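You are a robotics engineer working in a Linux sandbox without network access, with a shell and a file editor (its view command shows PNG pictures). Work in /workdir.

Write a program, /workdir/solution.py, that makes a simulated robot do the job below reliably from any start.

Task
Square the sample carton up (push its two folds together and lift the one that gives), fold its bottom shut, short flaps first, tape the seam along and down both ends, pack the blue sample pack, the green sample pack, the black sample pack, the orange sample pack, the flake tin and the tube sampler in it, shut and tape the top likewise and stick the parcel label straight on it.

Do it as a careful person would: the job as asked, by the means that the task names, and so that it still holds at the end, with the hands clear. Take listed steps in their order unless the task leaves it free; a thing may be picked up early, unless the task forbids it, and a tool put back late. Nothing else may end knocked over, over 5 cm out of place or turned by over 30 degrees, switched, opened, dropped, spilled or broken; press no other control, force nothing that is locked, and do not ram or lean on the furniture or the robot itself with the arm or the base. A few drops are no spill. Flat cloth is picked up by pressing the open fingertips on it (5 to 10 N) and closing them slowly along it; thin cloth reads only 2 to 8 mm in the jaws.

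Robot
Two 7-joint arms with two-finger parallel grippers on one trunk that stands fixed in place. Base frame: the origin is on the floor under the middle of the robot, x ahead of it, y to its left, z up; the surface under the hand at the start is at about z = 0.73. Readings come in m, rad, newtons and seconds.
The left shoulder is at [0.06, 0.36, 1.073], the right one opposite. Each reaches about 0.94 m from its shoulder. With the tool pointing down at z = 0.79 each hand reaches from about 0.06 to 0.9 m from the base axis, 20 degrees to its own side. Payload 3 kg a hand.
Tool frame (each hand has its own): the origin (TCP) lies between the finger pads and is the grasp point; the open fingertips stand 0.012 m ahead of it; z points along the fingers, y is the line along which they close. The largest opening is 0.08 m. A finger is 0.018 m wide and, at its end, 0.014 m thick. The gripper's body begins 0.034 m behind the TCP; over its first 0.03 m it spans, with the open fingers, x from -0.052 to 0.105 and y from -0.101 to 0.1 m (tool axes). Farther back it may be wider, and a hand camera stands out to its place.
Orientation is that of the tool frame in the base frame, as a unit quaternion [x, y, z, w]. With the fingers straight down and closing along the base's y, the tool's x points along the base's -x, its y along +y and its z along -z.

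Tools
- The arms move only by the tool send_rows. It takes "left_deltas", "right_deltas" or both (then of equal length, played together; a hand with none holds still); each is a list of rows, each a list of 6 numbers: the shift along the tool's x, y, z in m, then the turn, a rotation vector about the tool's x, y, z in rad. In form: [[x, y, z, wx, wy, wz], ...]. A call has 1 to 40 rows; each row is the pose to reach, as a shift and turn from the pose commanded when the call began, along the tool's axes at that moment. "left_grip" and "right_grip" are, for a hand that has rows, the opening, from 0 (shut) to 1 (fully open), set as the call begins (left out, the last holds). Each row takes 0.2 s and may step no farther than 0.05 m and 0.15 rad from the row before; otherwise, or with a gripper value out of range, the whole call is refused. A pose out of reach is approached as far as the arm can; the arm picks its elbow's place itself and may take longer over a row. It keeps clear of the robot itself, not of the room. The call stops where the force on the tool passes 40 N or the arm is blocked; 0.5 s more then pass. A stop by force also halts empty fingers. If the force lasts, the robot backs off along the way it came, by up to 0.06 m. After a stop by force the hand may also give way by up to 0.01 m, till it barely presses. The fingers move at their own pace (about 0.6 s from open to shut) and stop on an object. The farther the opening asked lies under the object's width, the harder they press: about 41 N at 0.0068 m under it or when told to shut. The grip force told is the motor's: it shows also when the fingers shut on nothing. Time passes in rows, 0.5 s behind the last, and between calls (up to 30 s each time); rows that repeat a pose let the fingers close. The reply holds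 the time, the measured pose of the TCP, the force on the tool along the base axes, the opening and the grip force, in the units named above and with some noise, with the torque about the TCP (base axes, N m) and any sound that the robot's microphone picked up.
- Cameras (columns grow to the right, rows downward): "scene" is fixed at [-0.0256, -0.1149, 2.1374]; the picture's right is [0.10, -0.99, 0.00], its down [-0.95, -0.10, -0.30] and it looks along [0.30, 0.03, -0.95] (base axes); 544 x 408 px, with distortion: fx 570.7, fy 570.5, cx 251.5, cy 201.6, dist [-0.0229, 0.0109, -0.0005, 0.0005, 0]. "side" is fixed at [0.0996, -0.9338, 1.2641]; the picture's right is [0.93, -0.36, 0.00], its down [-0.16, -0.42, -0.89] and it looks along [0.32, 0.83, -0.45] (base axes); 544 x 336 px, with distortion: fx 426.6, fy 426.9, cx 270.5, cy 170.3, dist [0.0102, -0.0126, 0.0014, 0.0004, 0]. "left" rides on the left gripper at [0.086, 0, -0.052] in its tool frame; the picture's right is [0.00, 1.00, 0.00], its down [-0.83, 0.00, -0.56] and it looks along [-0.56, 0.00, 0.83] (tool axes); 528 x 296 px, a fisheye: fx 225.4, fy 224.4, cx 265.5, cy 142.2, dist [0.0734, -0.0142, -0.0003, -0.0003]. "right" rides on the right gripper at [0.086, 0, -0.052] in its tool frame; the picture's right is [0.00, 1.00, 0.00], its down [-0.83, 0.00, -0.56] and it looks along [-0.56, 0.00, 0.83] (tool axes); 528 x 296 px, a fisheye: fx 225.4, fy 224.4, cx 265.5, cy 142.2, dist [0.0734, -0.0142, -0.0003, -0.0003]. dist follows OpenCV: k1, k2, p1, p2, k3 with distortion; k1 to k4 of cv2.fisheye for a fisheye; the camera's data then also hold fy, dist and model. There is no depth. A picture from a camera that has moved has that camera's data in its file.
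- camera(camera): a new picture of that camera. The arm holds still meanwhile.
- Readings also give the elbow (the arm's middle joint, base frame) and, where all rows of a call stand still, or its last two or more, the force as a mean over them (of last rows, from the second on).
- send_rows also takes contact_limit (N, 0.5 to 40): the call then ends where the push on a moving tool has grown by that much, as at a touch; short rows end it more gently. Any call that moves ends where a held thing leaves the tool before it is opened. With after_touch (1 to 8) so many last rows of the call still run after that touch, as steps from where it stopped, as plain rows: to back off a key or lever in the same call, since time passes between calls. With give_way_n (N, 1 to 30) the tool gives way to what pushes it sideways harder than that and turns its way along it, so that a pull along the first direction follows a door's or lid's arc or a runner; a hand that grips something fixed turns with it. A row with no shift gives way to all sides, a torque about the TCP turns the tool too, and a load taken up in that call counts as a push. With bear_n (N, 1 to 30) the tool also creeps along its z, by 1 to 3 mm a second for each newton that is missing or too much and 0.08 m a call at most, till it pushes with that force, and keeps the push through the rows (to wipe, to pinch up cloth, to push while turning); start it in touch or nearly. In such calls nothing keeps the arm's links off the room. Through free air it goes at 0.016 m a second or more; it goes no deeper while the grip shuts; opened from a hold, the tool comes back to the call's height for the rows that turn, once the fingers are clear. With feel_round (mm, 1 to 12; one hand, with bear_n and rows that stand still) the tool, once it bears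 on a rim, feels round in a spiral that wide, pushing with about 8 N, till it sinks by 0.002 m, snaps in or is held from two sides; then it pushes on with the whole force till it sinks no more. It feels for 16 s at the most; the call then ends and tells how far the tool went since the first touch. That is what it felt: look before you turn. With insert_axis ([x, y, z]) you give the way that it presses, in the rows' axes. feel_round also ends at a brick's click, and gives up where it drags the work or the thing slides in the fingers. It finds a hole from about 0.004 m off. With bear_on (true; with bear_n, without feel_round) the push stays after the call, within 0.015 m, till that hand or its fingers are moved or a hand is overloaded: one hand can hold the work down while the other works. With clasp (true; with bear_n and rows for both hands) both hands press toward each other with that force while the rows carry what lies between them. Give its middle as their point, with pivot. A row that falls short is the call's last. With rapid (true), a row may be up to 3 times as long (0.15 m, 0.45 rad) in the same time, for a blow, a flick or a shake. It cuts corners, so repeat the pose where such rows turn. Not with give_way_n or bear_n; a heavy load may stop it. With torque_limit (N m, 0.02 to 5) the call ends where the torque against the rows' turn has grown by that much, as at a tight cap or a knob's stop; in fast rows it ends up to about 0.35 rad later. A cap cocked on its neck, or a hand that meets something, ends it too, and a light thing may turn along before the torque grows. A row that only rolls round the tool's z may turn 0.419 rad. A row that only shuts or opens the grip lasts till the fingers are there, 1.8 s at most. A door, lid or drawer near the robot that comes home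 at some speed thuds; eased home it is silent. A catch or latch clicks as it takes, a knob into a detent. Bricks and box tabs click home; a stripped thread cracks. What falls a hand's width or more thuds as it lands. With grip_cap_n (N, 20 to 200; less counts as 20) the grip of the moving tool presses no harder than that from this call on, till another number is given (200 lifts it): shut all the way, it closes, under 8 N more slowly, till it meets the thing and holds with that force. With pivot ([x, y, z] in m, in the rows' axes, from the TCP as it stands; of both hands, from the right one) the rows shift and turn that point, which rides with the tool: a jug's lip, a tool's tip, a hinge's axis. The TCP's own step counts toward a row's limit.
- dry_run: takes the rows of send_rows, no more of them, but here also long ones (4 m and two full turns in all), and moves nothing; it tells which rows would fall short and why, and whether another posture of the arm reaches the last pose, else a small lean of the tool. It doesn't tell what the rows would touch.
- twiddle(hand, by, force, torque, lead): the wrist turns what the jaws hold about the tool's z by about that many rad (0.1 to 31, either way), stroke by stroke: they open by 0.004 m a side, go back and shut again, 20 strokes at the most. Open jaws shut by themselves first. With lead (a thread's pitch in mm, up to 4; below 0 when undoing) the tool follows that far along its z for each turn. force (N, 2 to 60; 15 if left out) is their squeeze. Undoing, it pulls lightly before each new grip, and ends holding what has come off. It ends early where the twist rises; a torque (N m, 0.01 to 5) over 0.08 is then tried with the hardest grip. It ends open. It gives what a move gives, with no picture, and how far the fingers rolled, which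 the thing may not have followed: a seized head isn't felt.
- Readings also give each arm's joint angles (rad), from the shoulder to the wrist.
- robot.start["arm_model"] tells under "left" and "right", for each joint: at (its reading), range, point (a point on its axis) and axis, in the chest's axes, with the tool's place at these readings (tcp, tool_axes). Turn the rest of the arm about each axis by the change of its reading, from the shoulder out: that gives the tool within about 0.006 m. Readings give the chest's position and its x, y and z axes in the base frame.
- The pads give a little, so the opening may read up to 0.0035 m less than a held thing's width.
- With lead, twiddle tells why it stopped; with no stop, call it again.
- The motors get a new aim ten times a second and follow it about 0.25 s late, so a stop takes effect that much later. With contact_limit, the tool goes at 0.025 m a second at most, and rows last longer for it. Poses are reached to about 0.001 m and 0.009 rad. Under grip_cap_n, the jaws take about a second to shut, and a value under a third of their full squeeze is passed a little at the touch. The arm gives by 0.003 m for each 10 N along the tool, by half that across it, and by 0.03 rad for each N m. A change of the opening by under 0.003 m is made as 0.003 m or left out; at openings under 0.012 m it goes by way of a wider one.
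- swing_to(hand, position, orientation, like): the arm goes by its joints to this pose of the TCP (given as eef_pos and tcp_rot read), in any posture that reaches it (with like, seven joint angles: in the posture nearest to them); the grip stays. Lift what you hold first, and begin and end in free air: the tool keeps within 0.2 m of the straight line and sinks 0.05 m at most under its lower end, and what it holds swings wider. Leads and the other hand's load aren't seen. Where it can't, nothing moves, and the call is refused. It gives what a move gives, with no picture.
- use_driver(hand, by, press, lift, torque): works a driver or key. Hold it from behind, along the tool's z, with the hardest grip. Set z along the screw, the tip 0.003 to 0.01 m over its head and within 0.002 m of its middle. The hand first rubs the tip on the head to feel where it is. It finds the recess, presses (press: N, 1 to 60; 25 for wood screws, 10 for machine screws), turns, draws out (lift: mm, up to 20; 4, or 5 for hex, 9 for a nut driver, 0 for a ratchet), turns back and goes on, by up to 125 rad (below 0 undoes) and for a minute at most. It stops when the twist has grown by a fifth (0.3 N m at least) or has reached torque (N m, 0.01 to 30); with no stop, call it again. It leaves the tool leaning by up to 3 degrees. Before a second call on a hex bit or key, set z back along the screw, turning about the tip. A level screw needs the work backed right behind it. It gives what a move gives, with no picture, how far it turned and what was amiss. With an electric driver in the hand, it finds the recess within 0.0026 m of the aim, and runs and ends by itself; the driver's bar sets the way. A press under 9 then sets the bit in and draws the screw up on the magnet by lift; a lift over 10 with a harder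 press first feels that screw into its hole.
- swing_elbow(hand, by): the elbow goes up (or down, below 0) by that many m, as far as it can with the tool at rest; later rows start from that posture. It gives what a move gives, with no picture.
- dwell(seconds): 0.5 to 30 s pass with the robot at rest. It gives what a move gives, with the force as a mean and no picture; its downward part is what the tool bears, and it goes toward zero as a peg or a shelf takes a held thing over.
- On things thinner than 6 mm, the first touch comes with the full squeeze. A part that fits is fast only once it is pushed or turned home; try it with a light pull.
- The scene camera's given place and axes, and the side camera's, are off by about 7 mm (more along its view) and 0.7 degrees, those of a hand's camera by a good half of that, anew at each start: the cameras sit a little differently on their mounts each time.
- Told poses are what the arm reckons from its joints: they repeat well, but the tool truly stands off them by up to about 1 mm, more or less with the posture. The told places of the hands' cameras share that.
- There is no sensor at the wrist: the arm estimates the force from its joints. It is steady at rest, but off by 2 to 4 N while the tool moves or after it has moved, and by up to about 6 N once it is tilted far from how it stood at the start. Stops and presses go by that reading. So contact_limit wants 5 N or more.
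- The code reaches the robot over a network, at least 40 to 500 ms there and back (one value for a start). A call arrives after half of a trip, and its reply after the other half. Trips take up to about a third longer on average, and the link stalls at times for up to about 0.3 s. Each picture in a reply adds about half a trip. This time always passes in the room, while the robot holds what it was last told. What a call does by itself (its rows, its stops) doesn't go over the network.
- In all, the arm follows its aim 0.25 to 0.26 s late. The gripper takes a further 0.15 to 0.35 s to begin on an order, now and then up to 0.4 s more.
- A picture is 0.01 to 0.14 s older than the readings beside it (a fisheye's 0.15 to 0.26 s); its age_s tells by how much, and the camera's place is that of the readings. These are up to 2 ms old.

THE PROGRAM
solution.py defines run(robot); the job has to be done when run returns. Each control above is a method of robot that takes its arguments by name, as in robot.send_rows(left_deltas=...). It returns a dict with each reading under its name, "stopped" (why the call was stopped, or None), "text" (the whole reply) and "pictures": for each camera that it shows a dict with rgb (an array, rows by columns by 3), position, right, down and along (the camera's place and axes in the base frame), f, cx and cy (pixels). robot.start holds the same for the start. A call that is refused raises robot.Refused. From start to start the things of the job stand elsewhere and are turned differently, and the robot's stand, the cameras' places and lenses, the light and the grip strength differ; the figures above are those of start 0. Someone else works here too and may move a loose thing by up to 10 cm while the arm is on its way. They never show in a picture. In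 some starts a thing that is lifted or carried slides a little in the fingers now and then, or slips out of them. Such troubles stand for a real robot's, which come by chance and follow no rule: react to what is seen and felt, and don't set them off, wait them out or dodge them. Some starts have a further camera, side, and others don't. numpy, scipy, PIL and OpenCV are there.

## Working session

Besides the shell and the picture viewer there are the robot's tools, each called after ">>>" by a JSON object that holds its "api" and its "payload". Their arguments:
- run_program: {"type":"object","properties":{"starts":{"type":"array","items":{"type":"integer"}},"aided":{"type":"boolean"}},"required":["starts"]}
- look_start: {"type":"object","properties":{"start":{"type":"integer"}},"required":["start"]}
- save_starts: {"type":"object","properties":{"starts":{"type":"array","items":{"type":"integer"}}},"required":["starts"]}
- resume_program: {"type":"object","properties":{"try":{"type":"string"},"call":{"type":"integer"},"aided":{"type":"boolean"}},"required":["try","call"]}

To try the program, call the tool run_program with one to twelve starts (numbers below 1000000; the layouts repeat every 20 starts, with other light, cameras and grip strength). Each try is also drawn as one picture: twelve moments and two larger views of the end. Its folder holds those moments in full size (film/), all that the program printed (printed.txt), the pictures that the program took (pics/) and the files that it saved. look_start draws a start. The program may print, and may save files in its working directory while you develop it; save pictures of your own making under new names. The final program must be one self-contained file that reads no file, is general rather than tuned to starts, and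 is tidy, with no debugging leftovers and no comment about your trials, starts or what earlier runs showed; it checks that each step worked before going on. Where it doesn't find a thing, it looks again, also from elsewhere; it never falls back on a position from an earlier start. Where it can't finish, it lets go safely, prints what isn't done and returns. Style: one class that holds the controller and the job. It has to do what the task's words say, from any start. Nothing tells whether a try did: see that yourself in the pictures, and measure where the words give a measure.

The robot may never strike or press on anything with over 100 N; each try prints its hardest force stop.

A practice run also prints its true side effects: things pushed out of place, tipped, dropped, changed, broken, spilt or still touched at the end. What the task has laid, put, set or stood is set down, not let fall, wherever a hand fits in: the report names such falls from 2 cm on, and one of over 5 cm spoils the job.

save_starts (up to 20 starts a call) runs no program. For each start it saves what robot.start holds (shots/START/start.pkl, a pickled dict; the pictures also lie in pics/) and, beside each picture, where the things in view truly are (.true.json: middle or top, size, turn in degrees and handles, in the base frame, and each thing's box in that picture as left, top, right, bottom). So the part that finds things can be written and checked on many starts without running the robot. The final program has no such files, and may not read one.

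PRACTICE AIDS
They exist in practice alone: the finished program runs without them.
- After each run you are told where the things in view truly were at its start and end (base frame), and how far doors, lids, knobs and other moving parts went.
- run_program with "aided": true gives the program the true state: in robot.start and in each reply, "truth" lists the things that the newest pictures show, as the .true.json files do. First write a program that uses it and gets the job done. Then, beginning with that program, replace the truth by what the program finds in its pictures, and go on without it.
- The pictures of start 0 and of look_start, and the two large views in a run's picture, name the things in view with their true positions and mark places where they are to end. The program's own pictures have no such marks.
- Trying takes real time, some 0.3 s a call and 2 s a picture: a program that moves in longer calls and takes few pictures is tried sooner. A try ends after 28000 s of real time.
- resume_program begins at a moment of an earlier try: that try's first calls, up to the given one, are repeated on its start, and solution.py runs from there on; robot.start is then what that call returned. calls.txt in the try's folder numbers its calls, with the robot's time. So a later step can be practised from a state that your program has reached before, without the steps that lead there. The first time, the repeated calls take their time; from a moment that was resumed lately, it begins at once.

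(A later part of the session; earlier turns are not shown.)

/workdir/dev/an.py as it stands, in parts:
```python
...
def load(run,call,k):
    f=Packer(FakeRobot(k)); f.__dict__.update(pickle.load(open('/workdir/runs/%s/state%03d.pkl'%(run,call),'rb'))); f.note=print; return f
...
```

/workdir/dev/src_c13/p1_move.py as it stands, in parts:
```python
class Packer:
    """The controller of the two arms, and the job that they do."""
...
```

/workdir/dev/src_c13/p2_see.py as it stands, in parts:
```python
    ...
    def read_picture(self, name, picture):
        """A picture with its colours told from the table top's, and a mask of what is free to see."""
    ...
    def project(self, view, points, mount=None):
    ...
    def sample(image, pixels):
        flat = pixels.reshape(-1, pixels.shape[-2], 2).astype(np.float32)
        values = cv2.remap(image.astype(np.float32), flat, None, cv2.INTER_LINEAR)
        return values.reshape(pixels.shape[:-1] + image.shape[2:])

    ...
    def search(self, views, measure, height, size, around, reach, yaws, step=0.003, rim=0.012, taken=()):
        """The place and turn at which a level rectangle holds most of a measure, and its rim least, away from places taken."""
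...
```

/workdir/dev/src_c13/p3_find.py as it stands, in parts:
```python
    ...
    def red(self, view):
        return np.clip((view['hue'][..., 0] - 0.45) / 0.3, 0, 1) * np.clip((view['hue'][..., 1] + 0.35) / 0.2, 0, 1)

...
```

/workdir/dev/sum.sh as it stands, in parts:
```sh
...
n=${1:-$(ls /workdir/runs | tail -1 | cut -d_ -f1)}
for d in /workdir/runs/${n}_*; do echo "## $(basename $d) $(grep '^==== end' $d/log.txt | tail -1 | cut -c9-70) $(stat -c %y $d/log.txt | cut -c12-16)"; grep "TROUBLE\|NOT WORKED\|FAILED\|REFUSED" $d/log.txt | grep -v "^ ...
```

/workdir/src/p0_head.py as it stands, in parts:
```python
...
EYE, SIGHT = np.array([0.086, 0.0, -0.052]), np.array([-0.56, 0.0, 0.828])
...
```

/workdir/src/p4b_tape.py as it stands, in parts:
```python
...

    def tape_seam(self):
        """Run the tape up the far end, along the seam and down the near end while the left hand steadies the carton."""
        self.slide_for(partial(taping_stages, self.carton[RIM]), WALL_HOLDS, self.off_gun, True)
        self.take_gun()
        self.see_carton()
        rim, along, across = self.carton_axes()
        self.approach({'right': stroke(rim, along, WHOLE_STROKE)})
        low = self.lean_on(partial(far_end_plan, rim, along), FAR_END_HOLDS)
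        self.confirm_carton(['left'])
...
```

```bash
cd /workdir; cat > /tmp/sq.py <<'E'
import re,sys,numpy as np
for r in sys.argv[1:]:
    L=open('/workdir/runs/%s/log.txt'%r).read().split('==== 1 ')[1].split('\n'); out=[]; lw=2; cz=0.732
    for i,l in enumerate(L):
        m=re.match(r'#(\d+) \d+s (bear<)?square_up  l p\[(.*?)\] F\[(.*?)\].*? r p\[(.*?)\] F\[(.*?)\]',l)
        if m:
            t=L[i+1]; q=re.search(r'[lr]w=(\d+)',t); lw=int(q.group(1)) if q and t.startswith('      T') else lw
            q=re.search(r'c=\[.*?,.*?,(.*?)\]',t); cz=float(q.group(1)) if q and t.startswith('      T') else cz
            lp,lf,rp,rf=[np.array(x.split(),float) for x in m.groups()[2:]]
            th=np.radians(lw); corner=0.0033+0.16*np.sin(th)-0.0033*np.cos(th)
            out.append('%d:%+.0f h%.0f z%.0f/%.0f%s'%(lw,(rp[2]-0.012-0.73-corner)*1000,np.hypot(*rf[:2]),rf[2],lf[2],' UP%.0f'%((cz-0.732)*1000) if cz>0.7335 else ''))
        if 'TROUBLE' in l: out.append('TROUBLE\n')
    print(r,' | '.join(out))
E
python3 /tmp/sq.py 079_start11 079_start13 079_start15 079_start33 079_start62
```

```text
079_start11 2:+25 h3 z0/-0 | 2:-1 h2 z0/3 | 2:-1 h5 z1/-0 | 2:-1 h16 z5/-1 | 2:-1 h30 z9/-2 | 2:-1 h29 z8/-2 | 7:-2 h23 z4/-2 | 12:-1 h23 z4/-2 | 17:-0 h20 z6/-2 | 22:-0 h12 z6/-2 | 28:-2 h11 z4/-1 | 33:-2 h9 z6/-1 | 39:-3 h10 z5/-0 | 45:-5 h6 z6/-0 | 50:-5 h6 z6/-1 | 56:-6 h7 z2/5 | 61:-4 h8 z1/4 | 69:-5 h7 z0/5 | 79:-6 h3 z2/4 | 87:-4 h3 z2/2 | 91:-9 h4 z3/-1 | 88:-23 h7 z3/-1 UP10 | 92:-37 h10 z3/-1 UP3 | 96:-46 h13 z24/-0 | 97:-56 h3 z22/1 | 97:-56 h3 z23/1 | 97:-56 h3 z23/-0 | 97:-56 h3 z23/-2 | 97:-57 h4 z25/14 | 97:+64 h2 z1/14
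079_start13 2:+25 h1 z-3/1 | 2:-0 h1 z-1/1 | 2:-0 h5 z-0/0 | 2:-1 h14 z0/1 | 2:-1 h27 z2/1 | 2:-1 h27 z2/1 | 2:+12 h23 z-2/1 UP4 | 12:-0 h21 z-1/1 | 17:+0 h16 z1/1 | 23:-2 h12 z2/4 | 28:-2 h8 z-1/2 | 33:-1 h9 z-0/0 | 38:-1 h9 z2/-0 | 44:-3 h7 z2/-0 | 50:-5 h7 z2/-2 | 54:-3 h9 z-1/4 | 58:+1 h10 z-0/4 | 68:-4 h8 z-1/5 | 76:-4 h8 z-1/4 | 85:-3 h3 z-0/1 | 89:-9 h4 z2/0 | 91:-17 h11 z13/-1 | 93:-35 h11 z1/0 | 94:-44 h15 z24/-0 | 96:-46 h6 z25/-0 | 96:-46 h5 z25/1 | 96:-46 h6 z25/2 | 96:-46 h5 z25/1 | 96:-46 h4 z24/12 | 96:+73 h2 z-2/15
079_start15 2:+24 h2 z2/-1 | 2:-1 h1 z3/1 | 2:-1 h4 z2/-1 | 2:-1 h16 z6/1 | 2:-1 h29 z8/0 | 2:-1 h29 z8/0 | 7:-2 h25 z1/-2 | 12:-2 h24 z3/-3 | 17:-0 h19 z2/-3 | 22:-0 h14 z3/-2 | 28:-2 h8 z2/-2 | 33:-2 h6 z2/-1 | 38:-1 h10 z2/-1 | 44:-3 h10 z5/-1 | 50:-6 h8 z3/-2 | 55:-6 h7 z-0/2 | 61:-3 h9 z0/6 | 68:-4 h8 z1/6 | 77:-4 h5 z2/4 | 85:-4 h4 z0/3 | 90:-6 h7 z8/1 | 88:-23 h6 z3/2 UP10 | 92:-36 h11 z3/-0 UP3 | 96:-46 h13 z23/-0 | 96:-56 h3 z23/0 | 96:-56 h3 z25/1 | 96:-56 h3 z24/2 | 96:-56 h3 z24/1 | 96:-56 h3 z24/13 | 96:+65 h2 z-0/15
079_start33 2:+25 h2 z-1/2 | 2:+0 h1 z1/2 | 2:-0 h3 z1/2 | 2:-1 h15 z1/3 | 2:-1 h28 z6/5 | 2:-1 h28 z6/5 | 6:+1 h26 z2/2 | 12:-1 h24 z4/1 | 17:-0 h19 z4/3 | 22:+1 h15 z3/6 | 28:-2 h9 z2/1 | 33:-1 h7 z1/2 | 38:-1 h9 z2/3 | 45:-5 h8 z2/2 | 50:-5 h9 z2/1 | 55:-4 h9 z-1/9 | 60:-2 h9 z-2/10 | 69:-5 h8 z1/10 | 77:-5 h6 z-0/9 | 86:-4 h4 z-1/6 | 90:-9 h4 z0/3 | 88:-23 h8 z1/3 UP10 | 92:-36 h12 z0/0 UP3 | TROUBLE
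 | TROUBLE

079_start62 2:+24 h2 z-3/1 | 2:-0 h2 z-2/4 | 2:+0 h2 z-2/2 UP4 | 2:-0 h14 z-1/4 UP4 | 2:-0 h29 z2/7 UP4 | 2:-0 h29 z2/6 UP4 | 2:+13 h30 z-3/6 UP7 | 12:+0 h24 z2/6 UP4 | 17:+1 h24 z1/5 UP4 | 22:+1 h18 z3/4 UP4 | 27:+1 h15 z5/4 UP4 | 32:+1 h11 z3/2 UP3 | 38:-1 h14 z6/3 UP3 | 44:-2 h13 z7/4 UP3 | 49:-2 h17 z8/2 UP3 | 52:+3 h13 z6/1 | 58:+1 h13 z1/5 | 64:+1 h13 z2/6 | 71:+1 h13 z5/5 | 80:+1 h11 z6/8 | 84:+0 h14 z24/6 | 85:+0 h6 z3/4 | TROUBLE
 | 85:-132 h2 z-1/2 | 85:-157 h0 z-0/2 | 85:-157 h4 z-0/8 | 85:-157 h19 z1/9 | 85:-157 h34 z2/11 | 85:-157 h34 z2/11 | 7:+0 h30 z2/10 | 13:-1 h28 z4/10 | 18:-1 h21 z3/6 | 23:-1 h17 z3/6 | 28:-1 h10 z2/5 | 33:-2 h9 z5/3 | 39:-3 h9 z6/5 | 45:-5 h9 z5/4 | 50:-5 h9 z4/3 | 56:-6 h10 z1/6 | 63:-6 h11 z-1/8 | 69:-5 h9 z0/8 | 78:-5 h6 z-0/7 | 86:-3 h3 z-0/5 | 90:-8 h7 z4/-0 | 92:-23 h9 z1/0 UP5 | 96:-35 h13 z0/0 | 97:-46 h18 z24/1 | 95:-56 h5 z23/2 | 95:-56 h4 z23/1 | 95:-56 h4 z22/2 | 95:-56 h4 z23/2 | 95:-56 h2 z23/14 | 94:+69 h1 z-1/14
```

```bash
cd /workdir; awk '/==== job/,0' runs/079_start1/log.txt | grep -v "picture<\|elbow" | sed -e "s/ o0\.0[0-9]*//g" -e 's/  */ /g' -e 's/\[ /[/g' -e 's/ \]/]/g' -e 's/ in=.*//' -e 's/square_up/sq/' | grep -v "^ T$" | awk 'NR>22' | grep -v "^#.* drag<make\|bear<\|back_off" | cut -c1-150 | head -60; grep "^{'board" runs/079_start1/log.txt | cut -c1-300
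```

```text
#27 40s <module> r p[0.4239 -0.3439 1.1077] F[-1. 1.4 -3.7] g31 M[0.33 0.16 0.14] 
#28 43s <module> 
 T gun=[0.458,-0.324,1.11],4.0,0,inhand[0.05810.0002-0.0023]
#30 47s glide<approach<<module> r p[0.5925 -0.0031 1.188] F[-5.2 3. -5.1] g31 M[-0.96 0.06 0.03] 
 T gun=[0.612,0.003,1.154],27.0,91,inhand[0.0583-0.0004-0.0018]
#32 51s glide<approach<put_gun_back r p[0.423 -0.3443 1.1081] F[-0.1 1.7 -4.2] g31 M[0.42 0.25 0.26] 
#33 54s put_gun_back<<module> r p[0.4229 -0.343 0.7871] F[-0.8 1.6 -3.] g31 M[0.27 0.14 0.13] 
#34 60s put_gun_back<<module> r p[0.4237 -0.3427 0.7577] F[-0.1 1.2 -2.3] g31 M[0.24 0.13 0.13] stopped in row 21 (right hand): the force on the tool 
 T c=[0.442,0.017,0.736],-90.0,2
#35 62s squeeze<release<put_gun_back r p[0.4237 -0.3426 0.7577] F[-1.2 1.9 0.5] 
#36 63s put_gun_back<<module> r p[0.4231 -0.3427 0.8568] F[-0.1 1.2 -0.3] 
==== end job; job.off_gun = (lambda p: 1) job.tak True call 37 cpu 1.147
==== job.split=2
==== end job.split=2 True call 37 cpu 0.0
==== 1 squaring the carton up
rank (array([0.4449, -0.02 , -122.9059, 2.]), 'right', 12) [0.1646 0.1419 0.1419 0.0986]
rank (270,) [0.0649 -0.0449 -0.158 -2.3235]
#38 66s glide<rise<park r p[0.4245 -0.3415 1.08] F[-0.1 0.8 0.2] 
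#39 68s glide<park<approach r p[0.421 -0.4988 1.0998] F[-0.5 1. 0.4] 
#41 73s swing<approach<begin l p[0.3466 0.0309 1.1402] F[-0.8 -1.7 -0.5] 
#42 75s swing<approach<begin l p[0.3463 -0.069 0.8598] F[-0.3 -0.3 -1.2] 
#43 80s swing<approach<begin r p[0.5482 -0.1797 1.1394] F[-0.4 0.8 0.5] 
#44 82s swing<approach<begin r p[0.5484 -0.0795 0.8597] F[-0.3 1.2 1.4] 
#45 83s approach<begin<drag l p[0.3463 -0.0692 0.8593] F[-0.2 -1.1 -0.9] r p[0.548 -0.0795 0.8606] F[0.1 1.7 0.] 
carton [0.4511 0.0054 -92.926 2.0005] 0.097
carton [0.4399 0.0295 -90.1168 2.0001] 0.626
TROUBLE squaring the carton up the carton has been moved
#50 89s glide<rise<park r p[0.5501 -0.0788 1.0796] F[-0.4 1.4 -0.1] 
rank (120,) [1. 1. 1. -1.4969]
#52 97s glide<approach<begin l p[0.3759 0.0586 0.9981] F[0.4 -1.5 0.5] r p[0.3748 -0.1603 0.9997] F[-0.5 0.3 0.5] 
carton [0.4427 0.0203 -89.5384 2.0005] 0.747
carton [0.4427 0.0203 -89.5415 2.0005] 0.747
NOT WORKED squaring the carton up
rank (array([0.3678, 0.0047, -89.5384, 2.]), 'right', -12) [0.1441 0.1506 0.1506 0.]
rank (180,) [0.1502 0.1164 0.0268 -2.7604]
#56 101s glide<approach<begin l p[0.4426 0.0412 0.8598] F[0.5 -2. 0.2] r p[0.4441 -0.1605 0.8591] F[-1.7 1.8 1.3] 
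carton [0.4428 0.0203 -89.5077 2.0003] 0.247
carton [0.4472 0.0367 -91.5629 2.0005] 0.463 [0.4472 0.0382 -91.5525 2.0006] 0.44
 T c=[0.442,0.017,0.732],-90.0,0
 T c=[0.434,0.015,0.732],-89.0,0
 T c=[0.424,0.013,0.732],-89.0,0
 T c=[0.414,0.011,0.732],-89.0,0
 T c=[0.404,0.009,0.732],-89.0,0
 T c=[0.395,0.007,0.732],-89.0,0
 T c=[0.385,0.005,0.732],-88.0,0
 T c=[0.375,0.003,0.732],-88.0,0
 T c=[0.37,0.002,0.732],-88.0,0
 T c=[0.369,0.002,0.736],-88.0,2
rank (90,) [0.812 1. 0.4077 -1.4969]
#71 121s glide<approach<begin l p[0.3677 0.0518 0.9955] F[1.6 0.9 0.1] r p[0.3685 -0.2023 0.9964] F[-0.6 0.7 0.6] 
carton [0.3728 0.0048 -88.3925 2.0002] 0.679
carton [0.4446 0.0054 -91.167 2.0005] 0.115 [0.3728 0.0048 -88.395 2.0002] 0.679
carton [0.3731 0.0049 -88.3632 1.225] 0.707
carton [0.3731 0.0049 -88.3775 1.448] 0.719
carton [0.3746 0.0013 -87.803 51.4454] 0.275 [0.3201 0.0005 -87.6101 42.5386] 0.231
carton [0.3707 0.0021 -86.7394 66.526] 0.229 [0.4097 0.0036 -89.3154 66.5635] 0.214
carton [0.3707 0.0021 -89.4773 91.0337] 0.152 [0.417 0.0029 -89.7581 91.0596] 0.188
rank (array([0.4028, 0.0056, -88.3925, 2.]), 'right', -12) [0.2289 0.2124 0.1434 0.092]
rank (90,) [0.3942 0.3246 0.2212 -2.6799]
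#74 127s glide<rise<park r p[0.3683 -0.2025 1.0798] F[-1. 1.1 -0.6] 
{'board': array([ 0.434 ,  0.2589, -0.1213]), 'gun': array([ 0.4847, -0.3272,  5.7282]), 'label': array([ 0.3916, -0.5077, -7.5851]), 'leaflet': array([ 0.6265,  0.0662, -1.5775])}
```

```bash
cd /workdir; for s in 1 4; do grep -n -B7 -A14 "has been moved" runs/078_start$s/log.txt | grep -v "picture<\|elbow\|rank\|back_off\|<park" | sed -e "s/ o0\.0[0-9]*//g" -e 's/  */ /g' -e 's/\[ /[/g' -e 's/ \]/]/g' -e 's/ in=.*//' | cut -c1-190; echo; done; grep -n "==== \(6\|17\) \|==== end \(6\|17\)\|TROUBLE" runs/078_start10/log.txt | cut -c1-170
```

```text
89-#40 89s glide<approach<begin r p[0.2811 -0.0343 0.9948] F[0.5 2.5 2.6] 
94-carton [0.4338 -0.0485 -92.5072 93.0464] 0.356
95-carton [0.4467 -0.0473 -91.856 92.2581] 0.826
96:TROUBLE standing it up the carton has been moved

471-#255 629s swing<approach<turn_over r p[0.54 -0.1452 1.1405] F[1. 1.6 -1.1] 
472-#256 631s swing<approach<turn_over r p[0.5403 -0.0454 0.9535] F[0.1 1.8 -2.7] 
473-#257 633s approach<turn_over l p[0.2832 0.0495 0.9529] F[-2.2 -1.2 -2.5] r p[0.5399 -0.0447 0.9527] F[0.7 1.9 -2.] 
476-carton [0.4122 0.0016 69.7785 90.7566 70.0619 90. 86.4502 90. 0.1815] 0.46
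477-carton [0.411 0.0001 74.5437 91.3028 69.9634 90. 87.4006 90. 0.1815] 0.51 [0.4239 0.0052 69.1253 90.6282 94.0663 90. 86.8837 90. 0.1815] 0.648
478:TROUBLE turning the carton over the carton has been moved
486-#266 653s glide<approach<begin l p[0.3606 0.1147 1.1113] F[-0.3 -1.8 0.4] r p[0.3607 -0.1031 1.1115] F[1.1 -1.2 0.4] 
492-carton [0.4121 0.0034 69.3537 89.4821 85.8063 90. 85.259 90. 0.1815] 0.887
--
544-#297 732s swing<approach<turn_over r p[0.5395 -0.1458 1.1403] F[1. 1.7 -3.1] 
545-#298 734s swing<approach<turn_over r p[0.54 -0.0449 0.953] F[0.3 1.2 -2.] 
546-#299 735s approach<turn_over l p[0.2836 0.0498 0.9533] F[-2.7 -1. -1.4] r p[0.54 -0.0445 0.9531] F[1.3 1.5 -2.8] 
549-carton [0.4112 0.0016 69.7568 88.7265 70.2527 90. 87.9514 90. 0.1815] 0.46
550-carton [0.413 0.0003 69.3201 90.4068 70.8688 90. 87.9945 90. 0.1815] 0.555 [0.4252 0.0052 69.1053 90.6194 89.6969 90. 90.7581 90. 0.1815] 0.664
551:TROUBLE turning the carton over the carton has been moved
557-#306 751s swing<approach<begin l p[0.3622 0.2154 1.1406] F[-0.8 -1.2 -1.2] 
558-#307 752s swing<approach<begin l p[0.3613 0.1144 1.1105] F[-0.3 -0.7 -0.3] 
559-#308 754s swing<approach<begin r p[0.3613 -0.2047 1.1399] F[1.6 -1. 0.6] 
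560-#309 756s swing<approach<begin r p[0.3622 -0.1044 1.1118] F[1.8 -2. 0.9] 
561-#310 757s approach<begin<look l p[0.3614 0.1155 1.1105] F[0.2 -1.7 -0.9] r p[0.3623 -0.1042 1.112] F[1.4 -1.6 1.1] 
564-carton [0.4121 0.0029 69.3717 89.5134 85.9947 90. 85.5479 90. 0.1815] 0.883
565-carton [0.4121 0.0028 69.3756 89.5269 85.9928 90. 85.5278 90. 0.1815] 0.883
--
613-#339 830s swing<approach<turn_over r p[0.5394 -0.145 1.1402] F[1.1 0.5 -1.7] 
614-#340 832s swing<approach<turn_over r p[0.5394 -0.0455 0.9523] F[0.5 0.9 -1.5] 
615-#341 833s approach<turn_over l p[0.2832 0.0488 0.9529] F[-1.3 -1.6 -1.3] r p[0.5397 -0.0458 0.9526] F[0.6 2.4 -1.1] 
618-carton [0.4112 0.0011 69.9239 89.8118 70.3968 90. 87.1807 90. 0.1815] 0.466
619-carton [0.4106 -0.0003 75.1374 91.4203 67.6463 90. 87.9779 90. 0.1815] 0.55 [0.4244 0.0051 69.7124 90.8126 88.9514 90. 85.3459 90. 0.1815] 0.68
620:TROUBLE turning the carton over the carton has been moved
621-FAILED SystemExit('too many troubles')
622-==== end 7 turning the carton over False call 343 cpu 121.936

203:==== 6 taping the bottom
316:TROUBLE taping the bottom stopped in row 7 (right hand): the held thing left the tool; the commanded pose is now the measured one
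328:==== end 6 taping the bottom True call 177 cpu 6.726
725:==== 17 taping the top
769:TROUBLE taping the top stopped in row 11 (right hand): the force on the tool passed its limit at 40 N (the readings are from after the stop); the commanded pose is no
991:==== end 17 taping the top True call 548 cpu 14.638
```

```bash
cd /workdir; g(){ sed -n "$1p" runs/078_start10/log.txt | grep -v "picture<\|elbow\|rank\|back_off\|<park" | sed -e "s/ o0\.0[0-9]*//g" -e 's/  */ /g' -e 's/\[ /[/g' -e 's/ \]/]/g' -e 's/ in=.*//' -e 's/tape_seam/ts/' -e 's/(the readings.*//' | cut -c1-200; }; g 305,316; echo; g 745,770; echo; sed -n 770,991p runs/078_start10/log.txt | grep "roll<\|roller\|seam \[\|NOT\|tape \[\|gun=" | sed -e "s/ o0\.0[0-9]*//g" -e 's/  */ /g' -e 's/\[ /[/g' -e 's/ \]/]/g' -e 's/tape_seam/ts/' -e 's/l p\[[^]]*\] F\[[^]]*\]//' | cut -c1-140 | head -48
```

```text
#162 372s roll<ts l p[0.5102 0.0936 0.9278] F[-0.3 -1.3 22.2] r p[0.2411 -0.1051 1.0469] F[-3.9 -5.5 -4.3] heard: rip
#163 374s roll<ts l p[0.5103 0.0936 0.9278] F[-2.2 -1.8 22.5] r p[0.2503 -0.0988 1.0044] F[-5.4 -8.1 -2.8] heard: rip
#164 375s roll<ts l p[0.5103 0.0936 0.9278] F[-1. -2.1 21.3] r p[0.2671 -0.0896 1.0177] F[-3.2 -7.8 -3.2] heard: snap
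#165 377s roll<ts l p[0.5103 0.0937 0.9278] F[-2. -1.2 22.2] r p[0.2396 -0.1051 1.0274] F[-0.7 -3.7 -5.5] 
#166 379s roll<ts l p[0.5103 0.0937 0.9278] F[-1.2 -2.8 20.9] r p[0.2585 -0.0951 1.1883] F[-1.6 -5.1 -3.6] 
#167 381s stand_back<ts l p[0.5081 0.2936 1.0693] F[0.2 -2. -1.7] 
 T c=[0.428,0.095,0.861],-150.0,90
#169 387s glide<approach<put_gun_back r p[0.4229 -0.2696 1.1077] F[0.4 -0.3 -5.6] 
#170 389s put_gun_back<ts r p[0.4231 -0.2702 0.9421] F[1.4 -0.2 0.2] heard: thud / stopped in row 7 (right hand): the held thing left the tool; the commanded pose is now the measured one
 T label=[0.546,-0.42,0.805],-91.0,0
TROUBLE taping the bottom stopped in row 7 (right hand): the held thing left the tool; the commanded pose is now the measured one

carton [0.4975 0.0303 19.7212 88.5441 51.9328 35.4703 51.588 85.4511 0.104] 0.579 [0.4972 0.03 19.7918 88.305 51.8996 35.5282 51.3203 77.5886 0.104] 0.562
carton [0.4972 0.0301 19.7519 88.3071 51.9025 36.6132 51.4402 77.8166 0.104] 0.557 [0.4972 0.03 19.7715 88.2907 51.906 35.5171 51.3004 77.5719 0.104] 0.562
places 391 [0.4975 0.0303 19.7212] 0.632
#401 862s glide<approach<see_gun r p[0.423 -0.2689 0.8871] F[-1.2 -2.6 -1.7] 
gun [0.4616 -0.3291 55.3253] 0.805 0.844
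#403 865s glide<approach<see_gun r p[0.4343 -0.4155 0.8877] F[0.4 0.8 0.2] 
gun [0.4621 -0.331 56.1364] 0.808 0.915
#405 866s glide<approach<begin r p[0.4353 -0.4172 0.8768] F[-1.1 -2.3 -2.3] 
#406 869s close_on_gun<free_gun<take_gun r p[0.4357 -0.4171 0.7758] F[-1.5 -0.9 -0.8] 
#407 872s squeeze<close_on_gun<free_gun r p[0.4357 -0.4171 0.7759] F[-2.9 0.7 4.3] 
 T pack0+1=0.057,0.005,0.749,y3,t0 pack0-1=-0.036,0.004,0.749,y0,t0 pack1+1=0.049,0.002,0.772,y1,t0 pack1-1=-0.041,0.002,0.772,y0,t0 tin2+1=0.047,0.004,0.795,y0,t0 pler2-1=-0.032,0.002,0.799,y0,t0
#408 873s free_gun<take_gun<ts r p[0.4351 -0.4367 0.7756] F[-0.2 0.7 0.2] 
#409 876s squeeze<free_gun<take_gun r p[0.4351 -0.4367 0.7756] F[1.3 0. -0.1] 
#410 877s free_gun<take_gun<ts r p[0.4354 -0.4375 0.8253] F[-0.5 -1. -0.8] 
#411 878s glide<approach<see_gun r p[0.435 -0.4368 0.887] F[0.3 -3.1 -1.9] 
gun [0.4614 -0.3503 56.4758] 0.802 0.93
#413 882s close_on_gun<take_gun<ts r p[0.4364 -0.4377 0.7704] F[-0.3 -2.1 -1.4] stopped in row 11 (right hand): the force on the tool passed its limit at 40 N 
TROUBLE taping the top stopped in row 11 (right hand): the force on the tool passed its limit at 40 N 

NOT WORKED taping the top
 T gun=[0.448,-0.386,1.096],56.0,1,inhand[0.04290.0.008]
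 T gun=[0.67,0.107,1.075],33.0,91,inhand[0.04210.00060.0063]
 T gun=[0.669,0.107,1.076],33.0,91,inhand[0.042-0.0.0066]
seam [0.4975 0.0388 21.4092 87.6117 90. 90. 90. 90. 0.104] -0.001 -0.008 -0.304
seam [0.4993 0.0342 19.4994 87.6117 90. 90. 90. 90. 0.104]
#447 952s feel_roller<ts  r p[0.6029 0.0251 1.061] F[-1. -4.8 -3.7] 
#448 955s feel_roller<ts  r p[0.6028 0.025 1.0425] F[0.5 -4.9 -0.8] stopped in row 13 (right hand): the force on the tool changed by as much
roller 0.0
#449 958s roll<feel_roller<ts  r p[0.6648 0.0948 1.0547] F[-1.2 -4.3 -2.6] 
#450 959s roll<ts  r p[0.6666 0.0955 0.9664] F[-1.6 -4.2 -5.7] 
#451 961s roll<ts  r p[0.6464 0.0877 0.9677] F[4.2 -2.1 -3.9] 
#452 964s roll<ts  r p[0.6427 0.0863 1.022] F[3.7 -3. -4.9] heard: rip, snap, rip, rip
#453 967s roll<ts  r p[0.6122 0.0766 1.0402] F[3.5 -5.1 0.7] 
#454 971s roll<ts  r p[0.5426 0.051 1.0397] F[1.5 -4.1 4.] 
#458 986s roll<ts r p[0.325 -0.0253 1.0015] F[-0.2 -4.4 3.8] heard: snap
#459 987s roll<ts r p[0.2972 -0.0354 0.9964] F[1.3 -2.6 4.2] 
#465 1002s roll<ts  r p[0.261 -0.0477 0.9874] F[-3.4 -3.6 -2.6] 
#466 1005s roll<ts  r p[0.2426 -0.0549 0.9637] F[-1. -4. -3.2] 
#467 1006s roll<ts  r p[0.2517 -0.0513 0.9669] F[-6.6 -4.9 -5.] 
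#468 1009s roll<ts  r p[0.2622 -0.0474 0.9242] F[-4.2 -5.9 -4.3] 
#469 1010s roll<ts  r p[0.2808 -0.0412 0.9376] F[-5.2 -6.2 -2.9] 
#470 1011s roll<ts  r p[0.287 -0.0383 0.9432] F[-9.4 -8.7 1.3] 
#471 1012s roll<ts  r p[0.2948 -0.0353 0.9484] F[-11.7 -8.7 5.4] 
#472 1014s roll<ts  r p[0.3028 -0.0321 0.9539] F[-13.3 -9. 4.4] 
#473 1016s roll<ts  r p[0.2511 -0.0514 0.9461] F[0.6 -4.6 -2.2] 
#474 1018s roll<ts  r p[0.2703 -0.0448 1.1075] F[0.6 -1.8 -3.] 
NOT WORKED taping the top
 T gun=[0.476,-0.255,1.109],-2.0,0,inhand[0.04330.0001-0.0021]
 T gun=[0.677,0.099,1.078],25.0,90,inhand[0.04180.0007-0.003]
 T gun=[0.677,0.099,1.078],25.0,90,inhand[0.0416-0.-0.0028]
seam [0.5001 0.0343 20.5688 90.107 90. 90. 90. 90. 0.104] 0.002 -0.001 -0.296
seam [0.5 0.0346 19.6139 90.107 90. 90. 90. 90. 0.104]
#512 1101s feel_roller<ts  r p[0.6043 0.0258 1.06] F[0.1 -6.4 -4.2] 
#513 1104s feel_roller<ts  r p[0.604 0.0253 1.0421] F[-2.5 -4.7 -1.9] stopped in row 12 (right hand): the force on the tool changed by as mu
roller -0.0
#514 1107s roll<feel_roller<ts  r p[0.6659 0.0961 1.0547] F[-0.5 -3.5 -3.5] 
#515 1108s roll<ts  r p[0.6667 0.0965 0.9656] F[-1.1 -2.4 -4.5] 
#516 1110s roll<ts  r p[0.6464 0.0889 0.9675] F[4.6 -1.2 -3.8] heard: rip
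#517 1113s roll<ts  r p[0.6433 0.0873 1.0213] F[7.1 -1.3 -4.4] heard: snap, rip, rip
#518 1116s roll<ts  r p[0.6128 0.0771 1.0404] F[1.2 -4.3 0.] heard: rip
#519 1120s roll<ts  r p[0.5423 0.0534 1.0396] F[0.5 -4.1 4.1] heard: rip, rip
#523 1135s roll<ts r p[0.3207 -0.0266 1.0009] F[0.7 -3.1 2.5] heard: rip, rip, rip, rip, rip
#524 1137s roll<ts r p[0.2984 -0.0347 0.9967] F[-0.5 -3.7 5.1] heard: rip
#530 1151s roll<ts  r p[0.2627 -0.0482 0.9884] F[1.6 -4.1 -4.1] heard: rip
#531 1154s roll<ts  r p[0.2441 -0.0541 0.9642] F[0.1 -5.8 -2.8] 
#532 1156s roll<ts  r p[0.2524 -0.0508 0.9669] F[-4.3 -6.2 -3.7] heard: rip
#533 1158s roll<ts  r p[0.2637 -0.0469 0.9248] F[-5.6 -5.9 -4.9] heard: rip, snap, rip
```

```bash
cd /workdir; cat > dev/snd.py <<'E'
import re,sys,glob
for f in sorted(sum([glob.glob('/workdir/runs/%s*/log.txt'%a) for a in sys.argv[1:]],[])):
    s=''
    for l in open(f):
        if l.startswith('==== 6 ') or l.startswith('==== 17 '): s+='\n  %s %s: '%(f.split('/')[-2],l.split()[1])
        elif re.match(r'#\d+ \d+s (roll|feel_wall)<',l) and 'feel_roller' not in l:
            h=l.partition('heard:')[2]; s+=(''.join(w.strip()[0] for w in h.split('/')[0].split(',')) if h else '-')+' '
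        elif 'stand_back<tape' in l and 'glide' not in l: s+='| '
        elif l.startswith('NOT WORKED tap') : s+='NOT\n      '
        elif l.startswith('TROUBLE tap'): s+='TROUBLE '
    print(s,end='')
E
python3 dev/snd.py 078 077 076
```

```text
  076_start10 6: - - rr r rr | rrrrr r r - r r s - - | 
  076_start10 17: - r srr r rr | rrrrr r r - r rsr s - - | 
  076_start11 6: TROUBLE NOT
      TROUBLE NOT
      TROUBLE 
  076_start14 6: TROUBLE NOT
      TROUBLE NOT
      TROUBLE 
  076_start4 6: - - rr r rr | rrrrr r r - - r - s - - | 
  076_start5 6: TROUBLE NOT
      TROUBLE 
  076_start7 6: - - rr r r | rrrrrr r r - r r s - - | 
  076_start8 6: TROUBLE NOT
      TROUBLE NOT
      TROUBLE 
  078_start1 6: - - - TROUBLE NOT
      - - - TROUBLE NOT
      - - - TROUBLE 
  078_start10 6: - - rr r rr | rrrrr r r - r r s - - | TROUBLE 
  078_start10 17: TROUBLE NOT
      - - rsrr - - | s - - - - - - - - - - - | NOT
      - r srr r rr | rrrrr r r - r rsr rs - - | 
  078_start11 6: TROUBLE NOT
      TROUBLE NOT
      TROUBLE NOT
      TROUBLE 
  078_start12 6: - - r rr rr | rrrrr r r - - - s - - | NOT
      - - rr - rrr | rrrrr r r - - - s - - | NOT
      - - rr r rr | rrrrr r r - - - s - - | NOT
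      - - r rr rr | rrrrr r r - - - s - - | NOT
      
  078_start13 6: - - - TROUBLE NOT
      - - - TROUBLE NOT
      - - - TROUBLE 
  078_start15 6: - - - TROUBLE NOT
      - - - TROUBLE NOT
      - - - TROUBLE NOT
      - - - TROUBLE 
  078_start17 6: - - rr r r | rrrrr r r - r r s - - | 
  078_start18 6: - - rr r r | rrrrrr r r - r - s - - | NOT
      - - rr r r | rrrrr r r - r r s - - | 
  078_start3 6: - - rr r rr | rrrrr r r - r r s - - | 
  078_start4 6: - - rr r r | rrrrrr r r - r r s - - | 
  078_start9 6: - - - TROUBLE NOT
      - - rr - rr | rrrrrr r r - r r s - - | 
```

```bash
cd /workdir; grep -n "picture<" runs/076_start10/log.txt | awk -F'[# ]' '{print $2,$4,$5}' | tail -22 | tr '\n' ';'; grep -n "==== 17\|==== end 17" runs/076_start10/log.txt; ls runs/076_start10/film
```

```text
347 picture<confirm_carton<work_astride left;348 picture<confirm_carton<work_astride right;356 picture<look<see_carton left;357 picture<look<see_carton right;361 picture<confirm_carton<fold_top left;362 picture<confirm_carton<fold_top right;380 picture<look<see_carton left;381 picture<look<see_carton right;385 picture<take_gun<tape_seam right;391 picture<look<see_carton left;398 picture<confirm_carton<tape_seam left;407 picture<see_seam<tape_seam left;443 picture<look<see_carton left;444 picture<look<see_carton right;448 picture<look<take_label right;455 picture<take_label<lay_label right;457 picture<look<see_carton left;461 picture<confirm_carton<lay_label right;469 picture<look<see_carton left;470 picture<look<see_carton right;482 picture<look<see_carton left;483 picture<look<see_carton right;687:==== 17 taping the top
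792:==== end 17 taping the top True call 444 cpu 3.922
00_0s.png
01_42s.png
02_71s.png
03_120s.png
04_203s.png
05_259s.png
06_374s.png
07_468s.png
08_643s.png
09_882s.png
10_981s.png
11_1103s.png
```

```bash
cd /workdir; cat > /tmp/w.py <<'E'
import pickle,glob,re,sys,numpy as np
src=''.join(open('/workdir/src/'+f).read() for f in sorted(__import__('os').listdir('/workdir/src')) if f.endswith('.py'))
exec(src); np.set_printoptions(precision=4,suppress=True,linewidth=200)
for s in (1,11,13,15,17,33,35,37,62):
    for m in re.finditer(r'#(\d+) \d+s picture<<module> right.*\n(      T .*inhand\[(.*?)\])?',open('runs/079_start%d/log.txt'%s).read()):
        if not m.group(3): continue
        sh=pickle.load(open('runs/079_start%d/shot%03d.pkl'%(s,int(m.group(1))),'rb'))
        j=Packer.__new__(Packer); j.mount=sh['mount']; j.table_hue=dict(sh['hue']); j.reading={'right_opening':0.022,'right_grip_force':30}
        v=j.read_picture('right',sh['pic'])
        cam=np.column_stack([v['right'],v['down'],v['along']]); T=np.array([[0,1,0],[-.828,0,-.56],[-.56,0,.828]]).T
        axes=cam@T.T; place=v['position']-axes@EYE
        out=[]
        for x in (0.075,0.05,0.025):
            pts=place+np.array([[x,y,-0.002] for y in np.arange(-0.06,0.06,0.0002)])@axes.T
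            r=j.sample(j.red(v),j.project(v,pts)); out.append((r.sum()*0.2).round(1))
        print(s,m.group(1),out,m.group(3))
E
python3 /tmp/w.py
```

```text
1 26 [np.float32(26.9), np.float32(27.1), np.float32(27.8)] 0.05790.0002-0.0017
1 29 [np.float32(26.9), np.float32(27.0), np.float32(27.6)] 0.05810.0002-0.0023
1 31 [np.float32(34.5), np.float32(26.9), np.float32(27.3)] 0.0583-0.0004-0.0018
11 26 [np.float32(72.8), np.float32(63.0), np.float32(50.6)] 0.05620.001-0.0183
11 29 [np.float32(73.0), np.float32(63.1), np.float32(50.8)] 0.0557-0.-0.0189
11 31 [np.float32(72.9), np.float32(59.4), np.float32(24.8)] 0.0556-0.0001-0.0182
13 26 [np.float32(26.1), np.float32(26.1), np.float32(25.8)] 0.0592-0.0001-0.0016
13 29 [np.float32(26.2), np.float32(26.1), np.float32(25.9)] 0.0593-0.0001-0.0022
13 31 [np.float32(27.6), np.float32(25.5), np.float32(25.3)] 0.05880.0007-0.0032
15 26 [np.float32(27.3), np.float32(27.0), np.float32(27.4)] 0.05980.0003-0.0034
15 29 [np.float32(27.5), np.float32(27.1), np.float32(27.4)] 0.05980.0001-0.0031
15 31 [np.float32(27.6), np.float32(26.9), np.float32(26.3)] 0.0596-0.0002-0.0034
17 26 [np.float32(27.2), np.float32(27.3), np.float32(27.8)] 0.0587-0.0004-0.0016
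17 29 [np.float32(27.4), np.float32(27.4), np.float32(27.9)] 0.0583-0.0001-0.0014
33 26 [np.float32(26.4), np.float32(26.3), np.float32(26.9)] 0.0572-0.0003-0.0018
33 29 [np.float32(26.4), np.float32(26.2), np.float32(26.9)] 0.0573-0.0002-0.0025
33 31 [np.float32(26.2), np.float32(25.8), np.float32(26.7)] 0.0561-0.0001-0.002
35 26 [np.float32(25.8), np.float32(26.5), np.float32(26.3)] 0.06240.0009-0.0015
35 29 [np.float32(25.8), np.float32(26.5), np.float32(26.4)] 0.06240.0006-0.0011
35 31 [np.float32(32.9), np.float32(25.8), np.float32(26.0)] 0.06150.0012-0.0006
37 26 [np.float32(27.2), np.float32(27.2), np.float32(27.4)] 0.0561-0.0003-0.0014
37 29 [np.float32(27.2), np.float32(27.2), np.float32(27.4)] 0.0560.0006-0.0015
62 26 [np.float32(25.9), np.float32(25.7), np.float32(26.2)] 0.05520.0002-0.0019
62 29 [np.float32(26.0), np.float32(25.7), np.float32(26.2)] 0.05510.0003-0.0024
62 31 [np.float32(26.3), np.float32(25.7), np.float32(24.2)] 0.05540.0007-0.0016
```

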